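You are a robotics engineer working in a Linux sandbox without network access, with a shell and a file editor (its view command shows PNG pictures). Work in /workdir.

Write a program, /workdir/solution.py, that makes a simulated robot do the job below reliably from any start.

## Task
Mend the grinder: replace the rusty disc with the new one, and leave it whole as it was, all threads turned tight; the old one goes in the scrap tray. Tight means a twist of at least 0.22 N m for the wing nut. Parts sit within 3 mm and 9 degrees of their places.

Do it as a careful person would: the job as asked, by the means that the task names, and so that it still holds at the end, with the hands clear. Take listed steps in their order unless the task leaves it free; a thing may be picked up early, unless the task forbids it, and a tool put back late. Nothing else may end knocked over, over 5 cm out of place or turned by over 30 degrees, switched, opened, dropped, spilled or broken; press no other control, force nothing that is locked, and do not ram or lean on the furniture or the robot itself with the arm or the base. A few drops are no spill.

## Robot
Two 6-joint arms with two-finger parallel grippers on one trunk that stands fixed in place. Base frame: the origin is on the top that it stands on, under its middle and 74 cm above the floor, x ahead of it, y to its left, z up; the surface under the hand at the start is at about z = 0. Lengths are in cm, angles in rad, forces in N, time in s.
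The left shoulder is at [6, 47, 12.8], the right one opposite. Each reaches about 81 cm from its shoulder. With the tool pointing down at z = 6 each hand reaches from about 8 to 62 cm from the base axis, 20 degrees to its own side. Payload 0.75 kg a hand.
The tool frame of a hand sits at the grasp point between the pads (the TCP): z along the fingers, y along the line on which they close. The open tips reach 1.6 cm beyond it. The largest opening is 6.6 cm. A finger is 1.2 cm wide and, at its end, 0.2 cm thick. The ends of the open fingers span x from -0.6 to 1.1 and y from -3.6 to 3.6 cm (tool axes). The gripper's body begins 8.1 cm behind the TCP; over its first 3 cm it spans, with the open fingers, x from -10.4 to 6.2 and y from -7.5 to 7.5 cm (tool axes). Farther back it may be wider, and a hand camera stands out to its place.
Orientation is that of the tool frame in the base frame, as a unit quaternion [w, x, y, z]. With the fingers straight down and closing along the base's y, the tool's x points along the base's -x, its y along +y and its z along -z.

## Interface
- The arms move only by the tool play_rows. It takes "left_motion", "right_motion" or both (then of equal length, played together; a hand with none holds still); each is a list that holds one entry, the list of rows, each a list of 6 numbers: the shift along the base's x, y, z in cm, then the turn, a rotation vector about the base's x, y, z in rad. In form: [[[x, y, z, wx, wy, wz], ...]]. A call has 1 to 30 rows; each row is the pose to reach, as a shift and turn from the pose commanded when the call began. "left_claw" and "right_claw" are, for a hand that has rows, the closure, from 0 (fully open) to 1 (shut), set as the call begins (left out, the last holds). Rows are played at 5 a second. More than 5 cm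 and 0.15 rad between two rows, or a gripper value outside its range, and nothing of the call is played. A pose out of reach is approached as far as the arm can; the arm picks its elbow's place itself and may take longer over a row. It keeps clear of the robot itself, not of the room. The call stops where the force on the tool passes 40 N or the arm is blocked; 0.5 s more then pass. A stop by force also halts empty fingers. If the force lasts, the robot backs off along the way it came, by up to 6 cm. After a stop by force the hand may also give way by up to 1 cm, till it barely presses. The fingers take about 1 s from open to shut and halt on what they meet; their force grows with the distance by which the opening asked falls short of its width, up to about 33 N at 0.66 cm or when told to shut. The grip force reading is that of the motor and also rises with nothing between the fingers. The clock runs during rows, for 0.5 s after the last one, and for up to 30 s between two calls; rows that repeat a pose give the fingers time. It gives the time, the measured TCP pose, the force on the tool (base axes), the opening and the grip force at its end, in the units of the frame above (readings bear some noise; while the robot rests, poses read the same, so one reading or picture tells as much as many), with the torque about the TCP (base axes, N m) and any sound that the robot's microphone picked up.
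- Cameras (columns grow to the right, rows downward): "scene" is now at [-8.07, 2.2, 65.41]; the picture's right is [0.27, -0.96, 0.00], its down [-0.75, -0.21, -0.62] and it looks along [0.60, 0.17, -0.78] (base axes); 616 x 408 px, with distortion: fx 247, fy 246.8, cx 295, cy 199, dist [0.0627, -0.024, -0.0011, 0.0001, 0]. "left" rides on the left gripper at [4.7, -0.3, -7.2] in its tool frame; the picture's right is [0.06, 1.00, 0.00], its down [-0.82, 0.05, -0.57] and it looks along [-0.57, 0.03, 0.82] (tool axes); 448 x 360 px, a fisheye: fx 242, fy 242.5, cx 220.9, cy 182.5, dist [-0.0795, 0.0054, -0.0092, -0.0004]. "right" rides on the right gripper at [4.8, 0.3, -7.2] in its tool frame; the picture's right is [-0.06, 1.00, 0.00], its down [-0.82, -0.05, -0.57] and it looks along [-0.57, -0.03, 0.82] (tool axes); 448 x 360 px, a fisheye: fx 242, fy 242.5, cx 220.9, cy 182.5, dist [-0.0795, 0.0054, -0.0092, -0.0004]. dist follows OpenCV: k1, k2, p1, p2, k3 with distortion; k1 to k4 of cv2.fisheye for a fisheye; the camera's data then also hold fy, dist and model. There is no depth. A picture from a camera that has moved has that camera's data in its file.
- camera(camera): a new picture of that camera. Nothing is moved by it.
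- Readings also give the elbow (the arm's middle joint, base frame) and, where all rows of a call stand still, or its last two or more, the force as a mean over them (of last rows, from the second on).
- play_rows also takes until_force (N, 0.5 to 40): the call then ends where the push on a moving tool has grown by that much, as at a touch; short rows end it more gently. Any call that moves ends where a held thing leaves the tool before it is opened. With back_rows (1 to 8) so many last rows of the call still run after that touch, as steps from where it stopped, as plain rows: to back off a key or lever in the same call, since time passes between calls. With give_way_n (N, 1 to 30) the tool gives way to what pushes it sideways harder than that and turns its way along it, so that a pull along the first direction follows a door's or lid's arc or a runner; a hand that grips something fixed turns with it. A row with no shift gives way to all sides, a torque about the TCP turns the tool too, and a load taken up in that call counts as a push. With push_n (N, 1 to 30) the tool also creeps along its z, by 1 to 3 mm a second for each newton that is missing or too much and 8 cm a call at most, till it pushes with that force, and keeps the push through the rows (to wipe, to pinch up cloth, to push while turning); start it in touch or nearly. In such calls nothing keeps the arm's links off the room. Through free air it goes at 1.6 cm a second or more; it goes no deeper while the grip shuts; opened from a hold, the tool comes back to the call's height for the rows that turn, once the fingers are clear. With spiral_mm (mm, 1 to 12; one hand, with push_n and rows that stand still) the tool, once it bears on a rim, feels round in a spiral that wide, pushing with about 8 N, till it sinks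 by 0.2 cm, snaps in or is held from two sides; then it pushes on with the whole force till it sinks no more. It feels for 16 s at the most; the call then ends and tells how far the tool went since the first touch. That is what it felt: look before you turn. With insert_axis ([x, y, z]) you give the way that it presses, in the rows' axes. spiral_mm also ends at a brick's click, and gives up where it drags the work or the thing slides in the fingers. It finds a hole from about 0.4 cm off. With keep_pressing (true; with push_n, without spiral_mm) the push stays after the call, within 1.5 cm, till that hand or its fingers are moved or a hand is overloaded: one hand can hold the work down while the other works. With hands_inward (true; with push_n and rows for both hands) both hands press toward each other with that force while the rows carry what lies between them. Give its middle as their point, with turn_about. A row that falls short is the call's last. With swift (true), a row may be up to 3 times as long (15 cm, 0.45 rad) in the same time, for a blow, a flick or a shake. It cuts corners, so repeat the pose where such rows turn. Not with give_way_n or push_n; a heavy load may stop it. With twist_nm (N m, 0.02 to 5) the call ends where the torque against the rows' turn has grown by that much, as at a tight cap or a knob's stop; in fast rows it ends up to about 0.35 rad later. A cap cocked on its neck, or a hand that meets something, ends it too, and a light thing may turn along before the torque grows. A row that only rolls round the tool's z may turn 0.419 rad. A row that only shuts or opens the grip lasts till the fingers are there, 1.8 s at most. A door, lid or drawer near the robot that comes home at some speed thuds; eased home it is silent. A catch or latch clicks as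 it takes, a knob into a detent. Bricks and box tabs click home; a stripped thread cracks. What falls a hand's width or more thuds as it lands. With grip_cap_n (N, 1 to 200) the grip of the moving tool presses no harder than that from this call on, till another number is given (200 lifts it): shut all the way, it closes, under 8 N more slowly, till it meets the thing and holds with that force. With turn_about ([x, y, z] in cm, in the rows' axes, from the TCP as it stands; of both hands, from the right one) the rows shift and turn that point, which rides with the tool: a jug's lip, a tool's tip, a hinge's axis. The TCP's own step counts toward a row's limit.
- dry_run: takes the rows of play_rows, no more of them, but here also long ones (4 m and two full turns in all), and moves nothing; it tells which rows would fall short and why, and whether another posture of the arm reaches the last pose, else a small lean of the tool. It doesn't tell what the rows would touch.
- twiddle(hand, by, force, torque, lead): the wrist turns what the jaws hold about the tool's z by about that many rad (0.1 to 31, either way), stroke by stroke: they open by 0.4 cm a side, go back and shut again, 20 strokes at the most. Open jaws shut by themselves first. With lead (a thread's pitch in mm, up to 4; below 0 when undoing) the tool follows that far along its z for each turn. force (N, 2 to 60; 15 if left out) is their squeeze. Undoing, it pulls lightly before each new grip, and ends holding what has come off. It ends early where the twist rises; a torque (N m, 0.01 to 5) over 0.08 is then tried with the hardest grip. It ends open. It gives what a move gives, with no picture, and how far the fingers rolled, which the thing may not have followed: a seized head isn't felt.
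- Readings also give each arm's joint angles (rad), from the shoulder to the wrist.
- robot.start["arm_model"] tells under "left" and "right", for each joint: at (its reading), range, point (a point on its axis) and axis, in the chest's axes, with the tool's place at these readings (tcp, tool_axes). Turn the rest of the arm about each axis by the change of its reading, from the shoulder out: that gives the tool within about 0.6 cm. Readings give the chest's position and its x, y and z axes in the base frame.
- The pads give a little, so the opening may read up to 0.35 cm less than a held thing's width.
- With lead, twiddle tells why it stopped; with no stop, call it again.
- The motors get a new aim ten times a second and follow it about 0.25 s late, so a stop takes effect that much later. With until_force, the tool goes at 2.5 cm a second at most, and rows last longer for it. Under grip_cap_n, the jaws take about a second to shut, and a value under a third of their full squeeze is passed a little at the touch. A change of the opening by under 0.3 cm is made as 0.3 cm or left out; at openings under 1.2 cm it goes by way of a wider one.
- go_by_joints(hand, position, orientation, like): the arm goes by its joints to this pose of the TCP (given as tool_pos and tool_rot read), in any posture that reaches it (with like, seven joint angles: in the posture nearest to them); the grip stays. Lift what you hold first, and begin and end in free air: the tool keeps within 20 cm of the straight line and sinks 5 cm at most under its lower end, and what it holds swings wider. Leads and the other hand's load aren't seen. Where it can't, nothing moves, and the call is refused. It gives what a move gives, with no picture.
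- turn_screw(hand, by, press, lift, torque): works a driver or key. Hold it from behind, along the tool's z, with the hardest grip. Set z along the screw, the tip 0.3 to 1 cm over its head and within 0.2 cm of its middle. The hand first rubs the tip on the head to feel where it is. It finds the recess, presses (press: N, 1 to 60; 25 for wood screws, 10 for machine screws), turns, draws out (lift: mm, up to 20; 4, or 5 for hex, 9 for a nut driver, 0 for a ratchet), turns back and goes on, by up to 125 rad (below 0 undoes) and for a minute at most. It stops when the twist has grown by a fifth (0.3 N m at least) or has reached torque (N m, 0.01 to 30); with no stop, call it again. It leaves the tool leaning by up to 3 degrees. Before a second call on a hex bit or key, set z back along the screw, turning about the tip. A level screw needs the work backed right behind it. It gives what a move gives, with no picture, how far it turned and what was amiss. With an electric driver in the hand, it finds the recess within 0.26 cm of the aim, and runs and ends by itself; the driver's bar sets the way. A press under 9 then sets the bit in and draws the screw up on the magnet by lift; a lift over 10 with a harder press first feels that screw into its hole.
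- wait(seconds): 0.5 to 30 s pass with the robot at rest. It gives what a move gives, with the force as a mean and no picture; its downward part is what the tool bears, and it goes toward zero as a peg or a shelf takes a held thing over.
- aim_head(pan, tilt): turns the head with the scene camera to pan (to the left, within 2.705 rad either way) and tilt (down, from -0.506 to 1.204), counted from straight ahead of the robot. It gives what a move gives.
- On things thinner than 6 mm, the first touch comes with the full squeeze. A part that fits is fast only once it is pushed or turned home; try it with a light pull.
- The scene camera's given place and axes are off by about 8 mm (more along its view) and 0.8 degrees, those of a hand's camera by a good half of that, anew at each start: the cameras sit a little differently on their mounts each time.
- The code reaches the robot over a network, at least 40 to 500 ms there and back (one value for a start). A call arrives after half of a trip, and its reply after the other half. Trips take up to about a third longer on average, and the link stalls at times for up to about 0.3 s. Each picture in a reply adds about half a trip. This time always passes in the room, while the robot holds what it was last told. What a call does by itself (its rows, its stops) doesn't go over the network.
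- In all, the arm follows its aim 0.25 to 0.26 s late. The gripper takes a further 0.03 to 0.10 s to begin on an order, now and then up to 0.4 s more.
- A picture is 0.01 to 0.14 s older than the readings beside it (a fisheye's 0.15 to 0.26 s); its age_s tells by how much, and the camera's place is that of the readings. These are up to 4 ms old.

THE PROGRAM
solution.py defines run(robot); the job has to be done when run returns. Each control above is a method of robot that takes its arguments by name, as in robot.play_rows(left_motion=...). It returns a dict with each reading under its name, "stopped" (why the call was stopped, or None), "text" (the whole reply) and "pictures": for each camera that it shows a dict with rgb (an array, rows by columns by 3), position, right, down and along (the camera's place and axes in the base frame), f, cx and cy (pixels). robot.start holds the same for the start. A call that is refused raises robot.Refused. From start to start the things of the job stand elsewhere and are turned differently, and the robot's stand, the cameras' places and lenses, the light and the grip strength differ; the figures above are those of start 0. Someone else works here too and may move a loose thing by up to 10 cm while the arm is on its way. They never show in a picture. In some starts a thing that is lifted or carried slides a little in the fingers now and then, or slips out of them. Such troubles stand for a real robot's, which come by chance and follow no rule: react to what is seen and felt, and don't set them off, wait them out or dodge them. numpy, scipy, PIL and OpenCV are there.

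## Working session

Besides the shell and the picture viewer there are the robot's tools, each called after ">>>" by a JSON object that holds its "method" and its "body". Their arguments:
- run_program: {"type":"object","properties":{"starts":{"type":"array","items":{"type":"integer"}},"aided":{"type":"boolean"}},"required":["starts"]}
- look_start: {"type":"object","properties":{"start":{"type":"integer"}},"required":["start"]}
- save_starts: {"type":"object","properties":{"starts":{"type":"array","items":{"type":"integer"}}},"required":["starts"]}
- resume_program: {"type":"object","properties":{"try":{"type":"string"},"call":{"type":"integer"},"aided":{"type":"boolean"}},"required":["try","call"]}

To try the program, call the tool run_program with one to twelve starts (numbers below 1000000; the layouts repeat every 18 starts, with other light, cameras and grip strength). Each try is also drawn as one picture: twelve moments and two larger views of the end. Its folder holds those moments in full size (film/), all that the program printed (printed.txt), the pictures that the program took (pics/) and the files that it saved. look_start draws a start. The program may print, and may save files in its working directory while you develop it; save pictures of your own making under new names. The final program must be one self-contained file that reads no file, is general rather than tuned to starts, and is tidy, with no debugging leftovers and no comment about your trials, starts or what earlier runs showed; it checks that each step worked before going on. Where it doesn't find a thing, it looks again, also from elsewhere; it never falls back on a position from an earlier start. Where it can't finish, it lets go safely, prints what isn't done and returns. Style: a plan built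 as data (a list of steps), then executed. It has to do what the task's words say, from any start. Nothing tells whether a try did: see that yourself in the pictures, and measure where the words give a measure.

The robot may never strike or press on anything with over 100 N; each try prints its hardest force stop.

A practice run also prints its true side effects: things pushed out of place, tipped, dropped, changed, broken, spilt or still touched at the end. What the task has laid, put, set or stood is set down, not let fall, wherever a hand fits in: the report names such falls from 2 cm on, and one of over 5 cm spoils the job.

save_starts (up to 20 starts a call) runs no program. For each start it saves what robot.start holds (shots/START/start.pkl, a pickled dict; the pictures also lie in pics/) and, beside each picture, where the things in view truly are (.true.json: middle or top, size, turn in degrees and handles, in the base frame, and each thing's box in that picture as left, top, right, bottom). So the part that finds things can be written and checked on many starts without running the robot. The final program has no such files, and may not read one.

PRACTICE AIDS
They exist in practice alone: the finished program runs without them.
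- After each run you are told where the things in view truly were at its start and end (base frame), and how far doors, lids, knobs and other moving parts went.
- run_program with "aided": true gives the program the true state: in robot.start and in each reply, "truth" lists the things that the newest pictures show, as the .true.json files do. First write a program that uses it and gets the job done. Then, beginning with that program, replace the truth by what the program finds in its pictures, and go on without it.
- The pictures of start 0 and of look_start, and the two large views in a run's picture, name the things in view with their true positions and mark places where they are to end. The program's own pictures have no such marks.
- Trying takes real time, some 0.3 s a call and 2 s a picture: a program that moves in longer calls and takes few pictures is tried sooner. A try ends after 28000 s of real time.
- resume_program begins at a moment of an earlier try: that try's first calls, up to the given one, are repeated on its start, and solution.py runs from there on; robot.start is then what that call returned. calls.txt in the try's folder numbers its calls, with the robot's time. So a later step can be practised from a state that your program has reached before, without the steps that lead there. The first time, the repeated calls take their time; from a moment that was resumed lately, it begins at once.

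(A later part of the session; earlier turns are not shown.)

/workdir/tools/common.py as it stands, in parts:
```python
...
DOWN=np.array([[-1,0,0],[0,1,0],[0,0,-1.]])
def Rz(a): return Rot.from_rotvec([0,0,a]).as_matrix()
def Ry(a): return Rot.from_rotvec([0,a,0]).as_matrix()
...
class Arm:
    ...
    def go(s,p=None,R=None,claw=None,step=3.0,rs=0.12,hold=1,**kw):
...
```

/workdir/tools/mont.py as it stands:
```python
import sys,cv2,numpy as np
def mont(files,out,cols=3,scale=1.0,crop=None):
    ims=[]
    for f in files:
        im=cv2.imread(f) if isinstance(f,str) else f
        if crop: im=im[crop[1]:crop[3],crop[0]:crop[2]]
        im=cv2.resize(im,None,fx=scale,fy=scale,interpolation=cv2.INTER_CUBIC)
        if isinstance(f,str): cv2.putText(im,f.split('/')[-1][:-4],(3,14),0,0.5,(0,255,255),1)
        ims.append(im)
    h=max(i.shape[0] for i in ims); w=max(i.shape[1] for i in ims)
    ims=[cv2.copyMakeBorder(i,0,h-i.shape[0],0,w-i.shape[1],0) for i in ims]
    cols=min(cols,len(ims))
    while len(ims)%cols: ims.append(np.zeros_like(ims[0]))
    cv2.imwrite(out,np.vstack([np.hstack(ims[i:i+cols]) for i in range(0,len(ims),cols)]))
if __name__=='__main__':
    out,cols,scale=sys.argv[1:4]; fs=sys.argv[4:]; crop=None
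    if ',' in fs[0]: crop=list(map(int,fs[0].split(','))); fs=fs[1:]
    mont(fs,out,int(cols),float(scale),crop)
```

View /workdir/view/a.png

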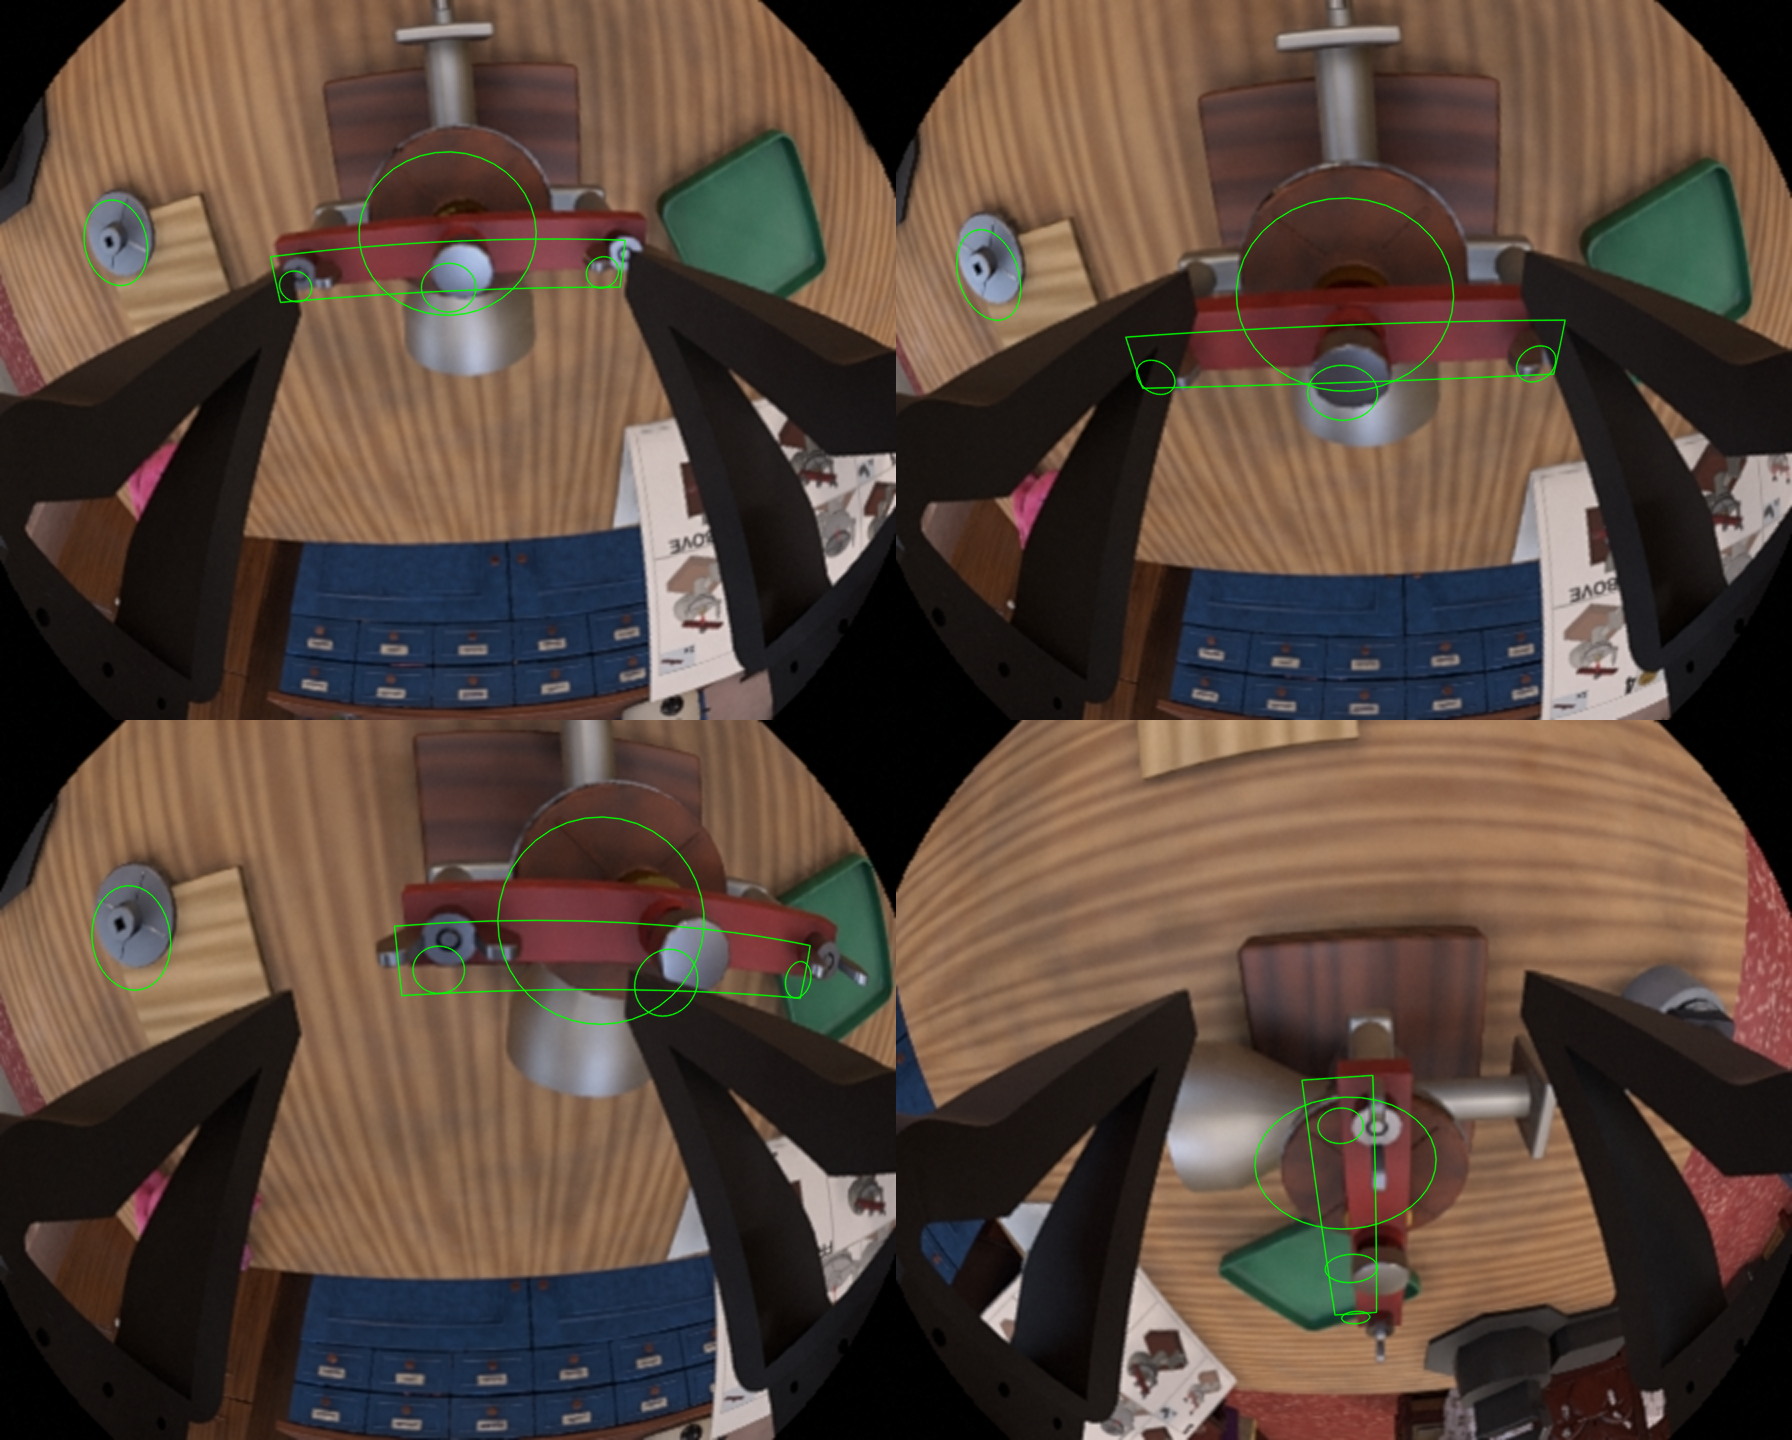

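```bash
cd /workdir; cat tools/common.py > solution.py
cat >> solution.py <<'EOF'
def run(robot):
    L=Arm(robot,'left'); Rr=Arm(robot,'right')
    log=[]
    def shot(A):
        o=robot.camera(camera=A.side)
        log.append(dict(side=A.side,pic=o['pictures'][A.side],read={k:v for k,v in A.last.items() if k not in('pictures','text')},cmd=(A.p.copy(),A.R.copy()),o={k:v for k,v in o.items() if k!='pictures'}))
    def view(A,target,yaw,pitch,dist):
        R=Rz(yaw)@Ry(pitch)@DOWN
        d=np.array([-0.3,0,0.95])
        cam=np.array(target)-R@d*dist
        A.go(cam-R@np.array([4.8,0,-7.2]),R,hold=2); shot(A)
    L.go([25,32,32],DOWN)
    for A,sg in ((Rr,1),(L,-1)):
        T=[22.8,1,14]
        for yaw,pitch,dist in [(0,0,22),(0,0,17),(0,-0.35,22),(0,0.35,22),(0.7,0,19),(0.7,-0.45,22),(1.57,0,19),(1.57,-0.5,21),(1.57,-0.9,23),(2.3,-0.5,22),(2.3,0,19),(3.14,0,19),(3.14,-0.4,21),(1.57,0,22),(0,0,22),(-0.8,0,19),(-1.57,0,19),(0,0,22)]:
            view(A,T,sg*yaw,pitch,dist)
        A.go([25,-sg*32,32],DOWN)
        for c in (0,0.4,0.6,0.8,1.0):
            A.go(claw=c,hold=5); shot(A)
        A.go(claw=0,hold=5)
    pickle.dump(dict(log=log,start={k:v for k,v in robot.start.items()}),open('log.pkl','wb'))
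EOF
```

```text
(no output)
```

>>> {"method": "run_program", "body": {"starts": [0,1]}}

```text
start 0: the program ran to its end; ended at 146 s after 97 calls; force stops 0; side effects: none; picture: runs/004_start0/film.png
truly, at the start (base frame, cm): new disc middle [23.4, -28.4, 1.9], turned 97.0 degrees; brass collar middle [22.8, 1.0, 14.7], turned -90.0 degrees; red yoke middle [22.8, 1.0, 16.8], turned -90.0 degrees; wing nut middle [22.8, 7.2, 17.3], turned -90.0 degrees; wing nut middle [22.8, -5.2, 17.3], turned -90.0 degrees; rusty disc middle [22.8, 1.0, 13.2], turned -90.0 degrees; mill scrap top [28.2, 25.4, 0.4], turned -57.0 degrees; masa grinder middle [20.0, 1.0, 8.6], turned -90.0 degrees; spares board middle [28.9, -25.1, 0.5], turned -88.0 degrees; scrap tray middle [28.2, 25.4, 1.1], turned -57.0 degrees
truly, at the end (base frame, cm): new disc middle [23.4, -28.4, 1.9], turned 97.0 degrees; brass collar middle [22.8, 1.0, 14.7], turned -90.0 degrees; red yoke middle [22.8, 1.0, 16.8], turned -90.0 degrees; wing nut middle [22.8, 7.2, 17.3], turned -90.0 degrees; wing nut middle [22.8, -5.2, 17.3], turned -90.0 degrees; rusty disc middle [22.8, 1.0, 13.2], turned -90.0 degrees; mill scrap top [28.2, 25.4, 0.4], turned -57.0 degrees; scrap tray middle [28.2, 25.4, 1.1], turned -57.0 degrees; spares board middle [28.9, -25.1, 0.5], turned -88.0 degrees; masa grinder middle [20.0, 1.0, 8.6], turned -90.0 degrees; masa grinder leaflet middle [56.8, 38.2, 13.3], turned -83.0 degrees
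d [28.23  7.08 25.16] pos [25.51, 7.54, 24.83] rerr [-7.6  9.1 -0.2] F [-3.5, 3.0, -2.1] T [-0.1, -0.03, 0.08] open 6.59 gf 0.1 stop None pics []
left t 102.5 cmd [23.4   1.67 24.85] pos [20.66, 2.05, 24.43] rerr [-7.1  8.9  0.2] F [-3.3, 6.1, -4.1] T [-0.15, 0.01, -0.01] open 6.59 gf 0.0 stop None pics []
left t 105.7 cmd [23.7   1.   24.85] pos [21.09, 1.25, 24.5] rerr [ 2.2 12.5  0.5] F [-3.0, 7.8, -3.8] T [-0.13, 0.0, 0.03] open 6.59 gf 0.0 stop None pics []
left t 107.3 cmd [29.15  1.01 25.16] pos [23.14, 1.34, 24.53] rerr [ 1.7 -2.5 -0.2] F [-3.0, 5.5, -2.1] T [-0.1, -0.04, 0.03] open 6.59 gf 0.1 stop None pics []
left t 111.7 cmd [22.8  2.8 27.7] pos [16.67, 2.93, 26.45] rerr [ 4.2  1.6 -0.1] F [-0.8, 2.5, -3.6] T [-0.13, 0.04, 0.01] open 6.59 gf 0.0 stop None pics []
left t 116.1 cmd [21.   1.  27.7] pos [14.9, 1.33, 27.06] rerr [ 0.5  2.6 -0. ] F [-0.1, 4.6, -2.9] T [0.04, 0.01, 0.01] open 6.59 gf 0.1 stop None pics []
left t 119.1 cmd [22.17  0.35 24.85] pos [15.81, 0.35, 23.32] rerr [-0.4  1.7 -0.4] F [0.8, -9.1, 2.5] T [0.11, 0.02, 0.01] open 6.59 gf 0.0 stop None pics []
left t 122.1 cmd [22.8   0.1  24.85] pos [16.64, 0.4, 23.51] rerr [-0.7 -0.6 -0.1] F [-1.1, 2.5, -2.9] T [-0.08, 0.01, -0.03] open 6.59 gf 0.1 stop None pics []
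left t 126.5 cmd [21.   1.  27.7] pos [14.93, 1.37, 27.08] rerr [0.1 2.7 0.5] F [-0.7, 7.0, -3.9] T [-0.1, 0.02, 0.01] open 6.59 gf 0.0 stop None pics []
left t 130.1 cmd [25. 32. 32.] pos [18.89, 32.02, 31.82] rerr [-0.5  2.9 -0. ] F [1.4, -3.1, 2.5] T [-0.06, -0.09, 0.01] open 6.59 gf 0.1 stop None pics []
left t 132.1 cmd [25. 32. 32.] pos [18.88, 32.05, 31.8] rerr [-0.3  2.9 -0. ] F [1.1, -2.1, 2.4] T [-0.08, -0.08, 0.0] open 6.59 gf 0.1 stop None pics []
left t 134.9 cmd [25. 32. 32.] pos [18.82, 32.15, 31.76] rerr [-0.3  3.2 -0. ] F [1.2, -2.4, 1.2] T [-0.06, -0.09, 0.07] open 4.0 gf 0.1 stop None pics []
left t 137.5 cmd [25. 32. 32.] pos [18.83, 32.19, 31.75] rerr [-0.2  3.1 -0. ] F [1.2, -1.6, 0.3] T [-0.06, -0.05, 0.03] open 2.59 gf 0.1 stop None pics []
left t 140.1 cmd [25. 32. 32.] pos [18.8, 32.2, 31.79] rerr [-0.3  3.1 -0. ] F [2.4, -1.2, 1.0] T [0.1, 0.06, -0.04] open 1.31 gf 0.0 stop None pics []
left t 142.6 cmd [25. 32. 32.] pos [18.81, 32.23, 31.78] rerr [-0.3  3.   0.1] F [0.8, -0.5, 0.8] T [-0.07, -0.02, -0.03] open 0.0 gf 25.6 stop None pics []
left t 145.8 cmd [25. 32. 32.] pos [18.77, 32.22, 31.77] rerr [-0.3  3.  -0. ] F [1.1, -1.4, 2.0] T [0.06, 0.07, 0.01] open 6.59 gf 0.0 stop None pics []

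start 1: the program ran to its end; ended at 151 s after 97 calls; force stops 0; side effects: none; picture: runs/004_start1/film.png
truly, at the start (base frame, cm): new disc middle [21.1, -21.4, 1.7], turned -79.0 degrees; brass collar middle [22.8, 1.0, 14.7], turned -90.0 degrees; red yoke middle [22.8, 1.0, 16.8], turned -90.0 degrees; wing nut middle [22.8, 7.2, 17.3], turned -90.0 degrees; wing nut middle [22.8, -5.2, 17.3], turned -90.0 degrees; rusty disc middle [22.8, 1.0, 13.2], turned -90.0 degrees; mill scrap top [33.5, 27.0, 0.4], turned -77.0 degrees; masa grinder middle [20.0, 1.0, 8.6], turned -90.0 degrees; spares board middle [29.0, -27.9, 0.5], turned -83.0 degrees; scrap tray middle [33.5, 27.0, 1.1], turned -77.0 degrees
truly, at the end (base frame, cm): new disc middle [21.1, -21.4, 1.7], turned -79.0 degrees; brass collar middle [22.8, 1.0, 14.7], turned -90.0 degrees; red yoke middle [22.8, 1.0, 16.8], turned -90.0 degrees; wing nut middle [22.8, 7.2, 17.3], turned -90.0 degrees; wing nut middle [22.8, -5.2, 17.3], turned -90.0 degrees; rusty disc middle [22.8, 1.0, 13.2], turned -90.0 degrees; mill scrap top [33.5, 27.0, 0.4], turned -77.0 degrees; spares board middle [29.0, -27.9, 0.5], turned -83.0 degrees; scrap tray middle [33.5, 27.0, 1.1], turned -77.0 degrees; masa grinder middle [20.0, 1.0, 8.6], turned -90.0 degrees; masa grinder leaflet middle [56.9, 39.7, 13.3], turned -97.0 degrees
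 7.08 25.16] pos [25.53, 7.49, 24.76] rerr [-7.7  9.  -0.3] F [-3.5, 2.7, -1.9] T [-0.11, -0.02, 0.08] open 6.61 gf 0.1 stop None pics []
left t 106.2 cmd [23.4   1.67 24.85] pos [20.82, 2.16, 24.47] rerr [-7.3  9.2 -0.3] F [-3.3, 5.5, -3.2] T [-0.13, 0.02, 0.05] open 6.61 gf 0.1 stop None pics []
left t 109.5 cmd [23.7   1.   24.85] pos [21.03, 1.32, 24.47] rerr [ 1.9 12.4  0.3] F [-3.7, 7.4, -3.6] T [-0.11, -0.01, -0.01] open 6.61 gf 0.0 stop None pics []
left t 111.2 cmd [29.15  1.01 25.16] pos [23.23, 1.39, 24.49] rerr [ 2.1 -1.9 -0.1] F [-3.1, 4.9, -0.8] T [-0.02, -0.08, 0.06] open 6.61 gf 0.1 stop None pics []
left t 115.8 cmd [22.8  2.8 27.7] pos [16.75, 2.87, 26.19] rerr [4.2 1.6 0.2] F [-0.3, 0.6, -2.9] T [-0.11, 0.05, 0.0] open 6.61 gf 0.1 stop None pics []
left t 120.3 cmd [21.   1.  27.7] pos [14.93, 1.32, 27.04] rerr [ 0.1  2.3 -0. ] F [-2.0, 6.5, -4.0] T [-0.07, -0.05, 0.0] open 6.61 gf 0.1 stop None pics []
left t 123.4 cmd [22.17  0.35 24.85] pos [15.84, 0.28, 23.2] rerr [-0.2  1.4 -0.2] F [1.9, -8.3, 2.7] T [0.04, 0.06, -0.01] open 6.61 gf 0.0 stop None pics []
left t 126.5 cmd [22.8   0.1  24.85] pos [16.61, 0.37, 23.87] rerr [-0.6 -0.6 -0.3] F [-0.4, 3.8, -2.6] T [-0.12, 0.0, -0.03] open 6.61 gf 0.0 stop None pics []
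left t 131.0 cmd [21.   1.  27.7] pos [15.0, 1.28, 27.12] rerr [-0.2  1.9  0.3] F [0.2, 1.3, -0.4] T [0.06, -0.05, 0.04] open 6.61 gf 0.0 stop None pics []
left t 134.7 cmd [25. 32. 32.] pos [19.02, 32.17, 31.96] rerr [-0.5  2.5  0.2] F [1.0, -2.3, 1.6] T [-0.03, -0.11, 0.02] open 6.61 gf 0.1 stop None pics []
left t 136.7 cmd [25. 32. 32.] pos [19.0, 32.19, 31.94] rerr [-0.5  2.5  0.2] F [2.2, -1.7, 2.5] T [-0.04, -0.08, 0.04] open 6.61 gf 0.0 stop None pics []
left t 139.6 cmd [25. 32. 32.] pos [18.98, 32.21, 31.93] rerr [-0.3  2.5  0.2] F [1.5, -1.8, 0.7] T [-0.11, 0.0, -0.03] open 4.0 gf 0.1 stop None pics []
left t 142.3 cmd [25. 32. 32.] pos [18.96, 32.23, 31.92] rerr [-0.3  2.5  0.2] F [1.8, -0.7, 1.1] T [-0.09, -0.04, -0.04] open 2.6 gf 0.0 stop None pics []
left t 145.0 cmd [25. 32. 32.] pos [18.95, 32.24, 31.91] rerr [-0.3  2.5  0.2] F [1.0, -1.2, 1.4] T [-0.09, -0.06, 0.0] open 1.29 gf 0.1 stop None pics []
left t 147.7 cmd [25. 32. 32.] pos [18.94, 32.25, 31.91] rerr [-0.3  2.6  0.2] F [1.0, -0.8, 0.9] T [-0.06, -0.01, 0.01] open 0.0 gf 25.8 stop None pics []
left t 151.0 cmd [25. 32. 32.] pos [18.92, 32.28, 31.92] rerr [-0.5  2.6  0.3] F [1.0, 0.0, -0.3] T [-0.03, -0.04, 0.03] open 6.61 gf 0.2 stop None pics []
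```

```bash
cd /workdir; ls runs; ls runs/*start1 | tail
```

```text
002_start1
003_start0
004_start0
004_start1
pics

runs/004_start1:
calls.txt
film
film.png
log.pkl
pics
printed.txt
solution.py
```

```bash
cd /workdir; python3 - <<'EOF'
import pickle,numpy as np
d=pickle.load(open('runs/004_start0/log.pkl','rb'))
for i,l in enumerate(d['log']):
    h=l['side']; r=l['read']
    if i<18 or 23<=i<34: print(i,h,np.round(l['cmd'][0],1),np.round(np.array(r[h+'_tool_pos'])-l['cmd'][0],1),r[h+'_joint angles'],r['stopped'],[ (k,v) for k,v in r.items() if k not in d['start'] and 'allow' not in k])
print(d['log'][0]['o'])
print([k for k in d['log'][0]['read']])
EOF
python3 - <<'EOF'
import sys,pickle; sys.path.insert(0,'/workdir/tools')
from mont import mont
d=pickle.load(open('/workdir/runs/004_start0/log.pkl','rb'))
mont([l['pic']['rgb'][...,::-1].copy() for l in d['log'][:23] if 1][:16],'/workdir/view/a.png',4,1)
EOF
```

```text
0 right [21.   1.  27.7] [ 0.3 -1.  -0.1] [1.257, 0.75, 0.0, 0.222, 0.0, 2.182, 1.251] None [('right hand out of reach, approached as far as the arm can', 'row 5 (row 5: joint 5 at its end (1 is at the shoulder); short by 1.2 cm and 0.0 rad)')]
1 right [22.5  1.  23. ] [ 0.5 -0.8 -0.8] [1.227, 0.59, 0.0, 0.723, -0.002, 1.854, 1.227] None [('left_mean force', [2.58, -1.71, 2.31]), ('right_mean force', [3.41, 9.76, 2.77])]
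2 right [16.4  1.  26.3] [ 0.3 -0.7 -0.7] [1.489, 0.457, 0.0, 0.869, -0.356, 1.785, 1.396] None [('left_mean force', [2.5, -2.01, 2.13]), ('right_mean force', [0.33, 9.41, 3.23])]
3 right [25.8  1.  27.5] [-3.4 -1.2 -0.5] [1.215, 0.756, 0.0, 0.237, 0.059, 2.173, 1.251] None [('right hand out of reach, approached as far as the arm can', 'row 4 (row 4: joint 5 at its end (1 is at the shoulder); short by 0.9 cm and 0.052 rad)')]
4 right [22.1  0.4 24.8] [-3.6 -1.  -1.2] [1.377, 0.278, 0.0, 1.197, -0.169, 1.459, 0.672] None [('left_mean force', [2.05, -1.7, 1.69]), ('right_mean force', [1.68, 7.06, 2.29])]
5 right [17.  -3.9 25.6] [-3.7 -1.1 -0.8] [1.655, -0.073, 0.0, 1.761, -0.66, 1.08, 1.148] None [('left_mean force', [1.52, -1.55, 1.41]), ('right_mean force', [-0.6, 4.78, 1.17])]
6 right [22.8  0.1 24.8] [-3.6 -1.5 -0.5] [1.243, 0.222, 0.0, 1.257, 0.115, 1.403, -0.332] None [('left_mean force', [1.45, -1.68, 1.07]), ('right_mean force', [-1.39, -4.66, -2.54])]
7 right [22.8 -6.4 24.5] [-3.5 -1.1 -0.7] [1.073, -0.215, 0.0, 1.967, 0.545, 0.766, -0.777] None [('left_mean force', [1.15, -1.15, 0.75]), ('right_mean force', [1.65, 4.0, 0.7])]
8 right [ 22.8 -11.8  21.5] [-3.5 -1.2 -0.3] [0.848, -0.387, 0.0, 2.45, 1.555, 0.681, -1.873] None [('left_mean force', [0.85, -1.25, 0.55]), ('right_mean force', [2.27, 3.17, 0.07])]
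9 right [28.2 -5.1 25.2] [-3.6 -1.5 -0.4] [0.813, 0.194, 0.0, 1.456, 0.799, 1.484, -1.555] None [('left_mean force', [0.86, -1.22, 0.81]), ('right_mean force', [-2.91, -3.02, -1.25])]
10 right [23.4  0.3 24.8] [-3.7 -1.4 -0.4] [1.166, 0.363, 0.0, 1.045, 0.278, 1.637, -1.105] None [('left_mean force', [1.15, -1.26, 0.58]), ('right_mean force', [-2.49, -5.3, -2.71])]
11 right [23.7  1.  24.8] [-3.4 -1.3 -0.3] [1.166, 0.702, 0.0, 0.471, 0.309, 2.105, -1.833] None [('left_mean force', [1.19, -1.21, 0.13]), ('right_mean force', [-3.17, -7.69, -3.62])]
12 right [29.1  1.  25.2] [-7.9 -1.4 -0.7] [1.124, 0.789, 0.0, 0.325, 0.403, 2.189, -1.805] None [('right hand out of reach, approached as far as the arm can', 'row 1 (row 1: joint 5 at its end (1 is at the shoulder); short by 0.4 cm and 0.017 rad)')]
13 right [22.8 -0.8 27.7] [-8.  -1.2 -1.5] [1.372, 0.452, 0.0, 0.815, 0.016, 1.936, -0.199] None [('left_mean force', [0.17, -0.93, -0.14]), ('right_mean force', [-0.53, -2.09, -3.26])]
14 right [21.   1.  27.7] [-8.1 -1.4 -0.7] [1.412, 0.48, 0.0, 0.742, 0.03, 1.93, 1.422] None [('left_mean force', [0.84, -0.34, 0.16]), ('right_mean force', [-0.95, -7.19, -3.86])]
15 right [22.2  1.6 24.8] [-8.2 -1.1 -1.4] [1.398, 0.482, 0.0, 0.862, 0.014, 1.808, 2.196] None [('left_mean force', [0.15, -0.48, 0.03]), ('right_mean force', [1.43, 8.62, 2.85])]
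16 right [22.8  1.9 24.8] [-8.2 -1.4 -1.1] [1.396, 0.48, 0.0, 0.85, -0.009, 1.81, 2.955] None [('left_mean force', [0.67, -0.02, 0.21]), ('right_mean force', [-0.45, -2.23, -1.36])]
17 right [21.   1.  27.7] [-7.9 -1.4 -1. ] [1.408, 0.478, 0.0, 0.754, 0.026, 1.92, 1.424] None [('left_mean force', [0.28, -0.09, 0.2]), ('right_mean force', [-0.6, -4.17, -2.88])]
23 left [21.   1.  27.7] [-0.1  0.2  0.1] [1.257, 0.569, 0.0, 0.56, -0.002, 2.019, 1.255] None [('left_mean force', [-1.89, 5.79, -3.43]), ('right_mean force', [0.44, 0.54, 0.4])]
24 left [22.5  1.  23. ] [-0.1 -0.2 -1. ] [1.23, 0.52, 0.0, 0.846, -0.003, 1.799, 1.234] None [('left_mean force', [3.36, -9.29, 2.69]), ('right_mean force', [0.58, 0.6, 0.29])]
25 left [16.4  1.  26.3] [-0.2 -0.3 -0.8] [1.497, 0.403, 0.0, 0.962, -0.354, 1.751, 1.417] None [('left_mean force', [0.41, -8.18, 2.72]), ('right_mean force', [0.42, 0.53, 0.53])]
26 left [25.8  1.  27.5] [-2.6  0.1 -0.4] [1.159, 0.745, 0.0, 0.262, 0.164, 2.187, 1.255] None [('left hand out of reach, approached as far as the arm can', 'row 5 (row 5: joint 5 at its end (1 is at the shoulder); short by 1.1 cm and 0.087 rad)')]
27 left [22.1  1.6 24.8] [-2.5 -0.  -1.2] [1.323, 0.311, 0.0, 1.134, -0.103, 1.557, 0.621] None [('left_mean force', [1.85, -6.87, 2.37]), ('right_mean force', [0.47, 0.27, 0.23])]
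28 left [17.   5.9 25.6] [-2.7  0.  -0.8] [1.592, -0.08, 0.0, 1.728, -0.536, 1.122, 1.026] None [('left_mean force', [-0.2, -4.31, 1.31]), ('right_mean force', [0.47, 0.45, 0.37])]
29 left [22.8  1.9 24.8] [-2.9  0.3 -0.4] [1.232, 0.272, 0.0, 1.166, 0.087, 1.536, -0.333] None [('left_mean force', [-1.98, 5.12, -2.46]), ('right_mean force', [0.52, 0.39, -0.22])]
30 left [22.8  8.4 24.5] [-2.8  0.  -0.6] [1.059, -0.192, 0.0, 1.894, 0.442, 0.892, -0.703] None [('left_mean force', [1.7, -3.66, 1.37]), ('right_mean force', [0.46, 0.16, 0.45])]
31 left [22.8 13.8 21.5] [-2.7  0.1 -0.3] [0.812, -0.398, 0.0, 2.393, 1.311, 0.707, -1.649] None [('left_mean force', [2.24, -3.13, 0.13]), ('right_mean force', [0.43, 0.12, 0.19])]
32 left [28.2  7.1 25.2] [-2.7  0.5 -0.3] [0.813, 0.192, 0.0, 1.415, 0.703, 1.515, -1.515] None [('left_mean force', [-2.85, 2.93, -1.69]), ('right_mean force', [0.22, 0.47, -0.16])]
33 left [23.4  1.7 24.8] [-2.7  0.4 -0.4] [1.175, 0.375, 0.0, 1.014, 0.194, 1.695, -1.093] None [('left_mean force', [-2.4, 5.87, -2.99]), ('right_mean force', [-0.02, 0.39, 0.0])]
{'stopped': None, 'text': 'taken', 'taken': ''}
['stopped', 'time_s', 'left_tool_pos', 'left_tool_rot', 'left_contact_force', 'left_ft_torque', 'left_opening', 'left_finger_force', 'left_joint angles', 'left_elbow', 'right_tool_pos', 'right_tool_rot', 'right_contact_force', 'right_ft_torque', 'right_opening', 'right_finger_force', 'right_joint angles', 'right_elbow', 'right hand out of reach, approached as far as the arm can', "right joints allow a turn about the tool's z of", 'chest position', 'chest axes', 'head pan, tilt']
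```

View /workdir/view/a.png

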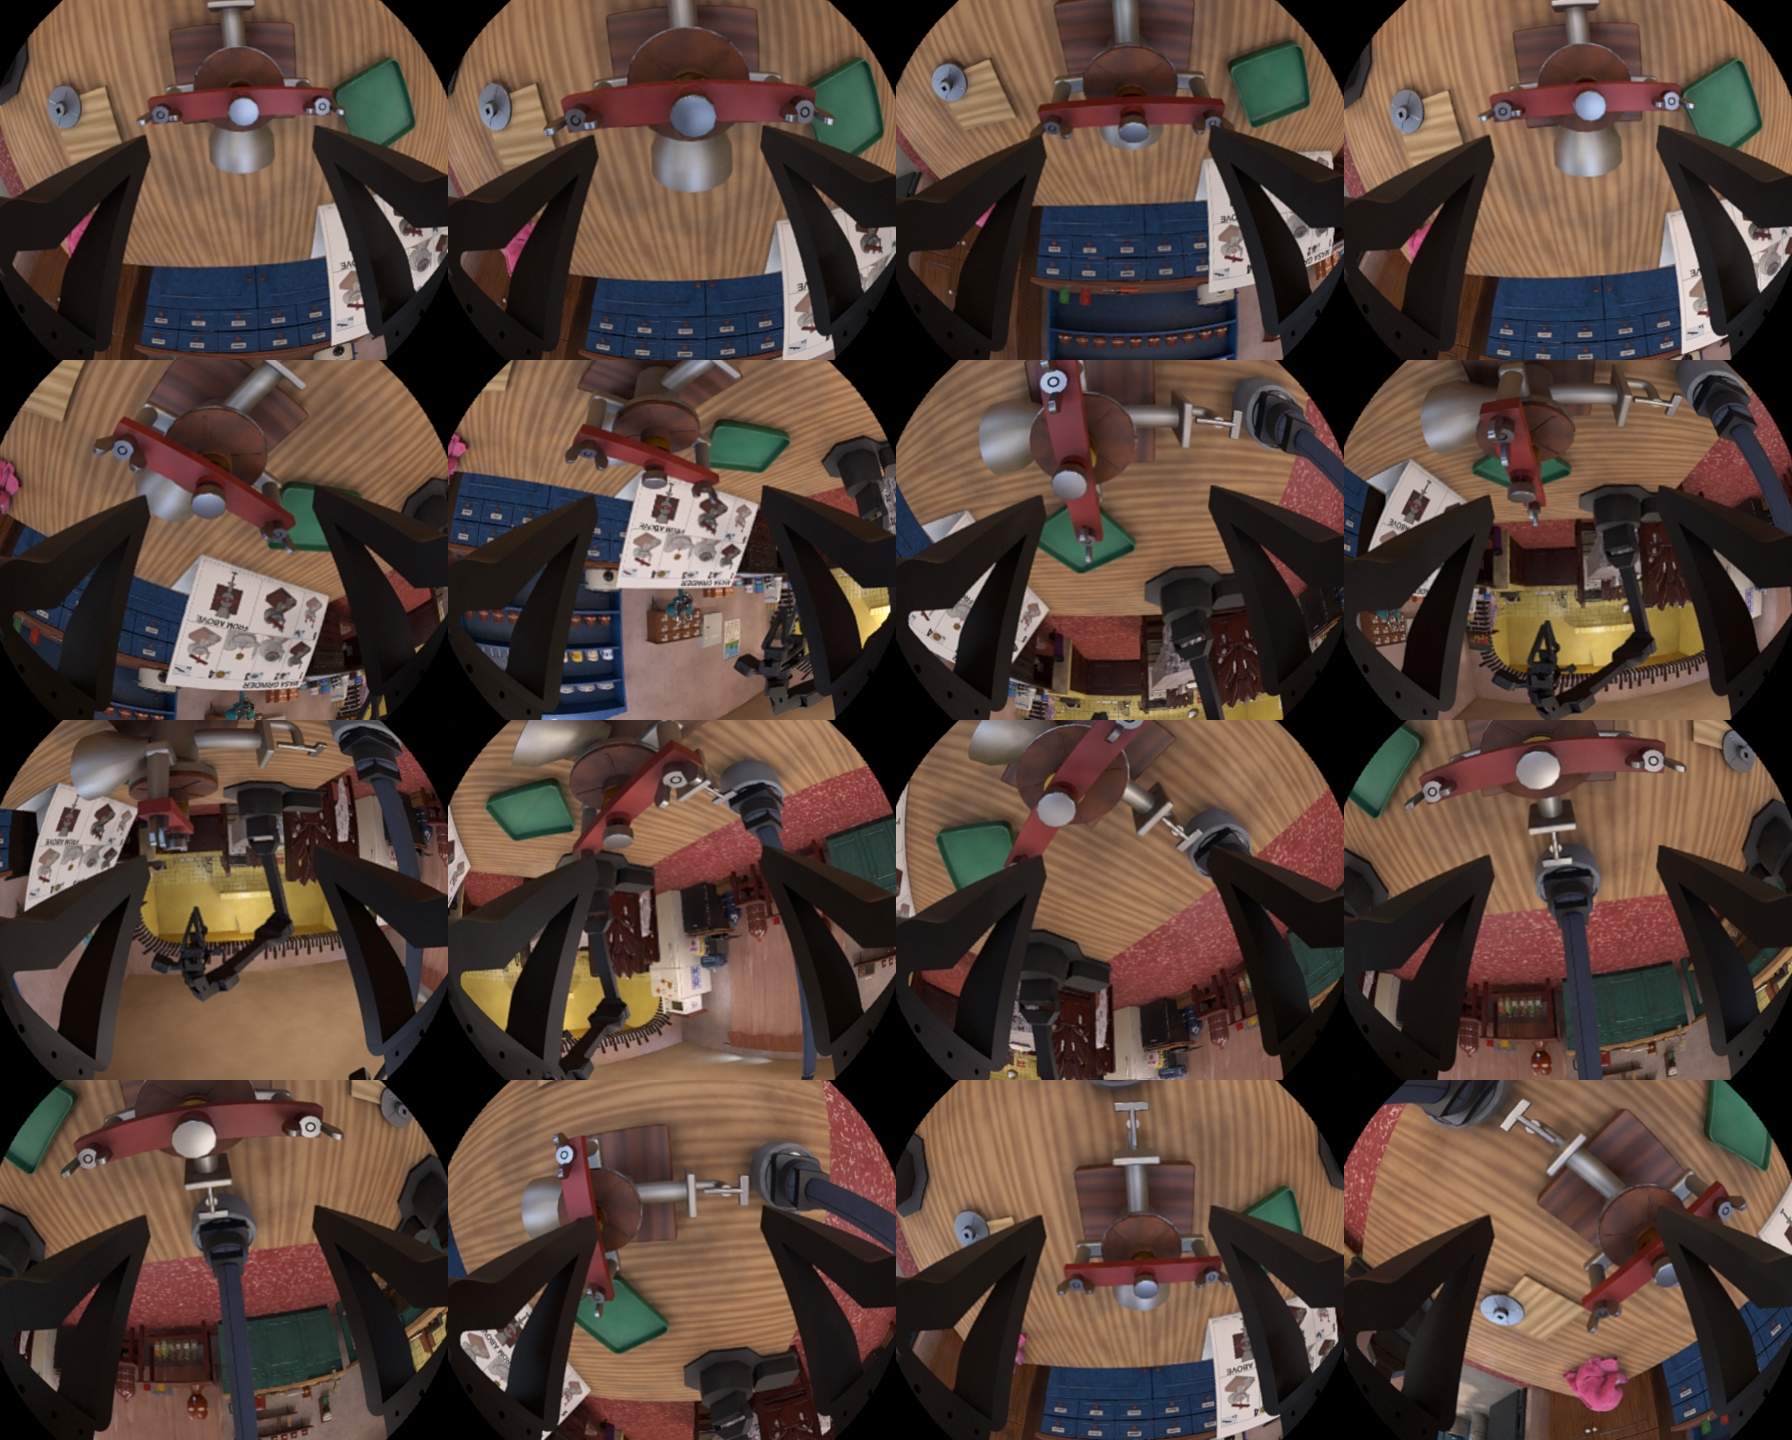

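```bash
cd /workdir; cat > tools/zoom.py <<'EOF'
import cv2,numpy as np
def zoom(rgb,x0,y0,x1,y1,S=4,g=20,gam=0.75):
    im=(255*(rgb[y0:y1,x0:x1,::-1]/255.)**gam).astype(np.uint8)
    im=cv2.resize(im,None,fx=S,fy=S,interpolation=cv2.INTER_CUBIC)
    for x in range((x0//g+1)*g,x1,g):
        X=int((x-x0+.5)*S); cv2.putText(im,str(x),(X-12,12),0,0.4,(0,255,255),1)
        for y in range((y0//g+1)*g,y1,g):
            Y=int((y-y0+.5)*S); cv2.drawMarker(im,(X,Y),(0,255,0),cv2.MARKER_CROSS,5)
    for y in range((y0//g+1)*g,y1,g): cv2.putText(im,str(y),(0,int((y-y0+.5)*S)+4),0,0.4,(0,255,255),1)
    return im
EOF
python3 - <<'EOF'
import sys,pickle; sys.path.insert(0,'/workdir/tools')
from mont import mont; from zoom import zoom
d=pickle.load(open('/workdir/runs/004_start0/log.pkl','rb'))['log']
mont([zoom(d[14]['pic']['rgb'],140,10,350,240),zoom(d[13]['pic']['rgb'],70,20,320,250),zoom(d[5]['pic']['rgb'],90,0,300,170),zoom(d[7]['pic']['rgb'],60,0,340,170)],'/workdir/view/a.png',2,1)
EOF
```

```text
(no output)
```

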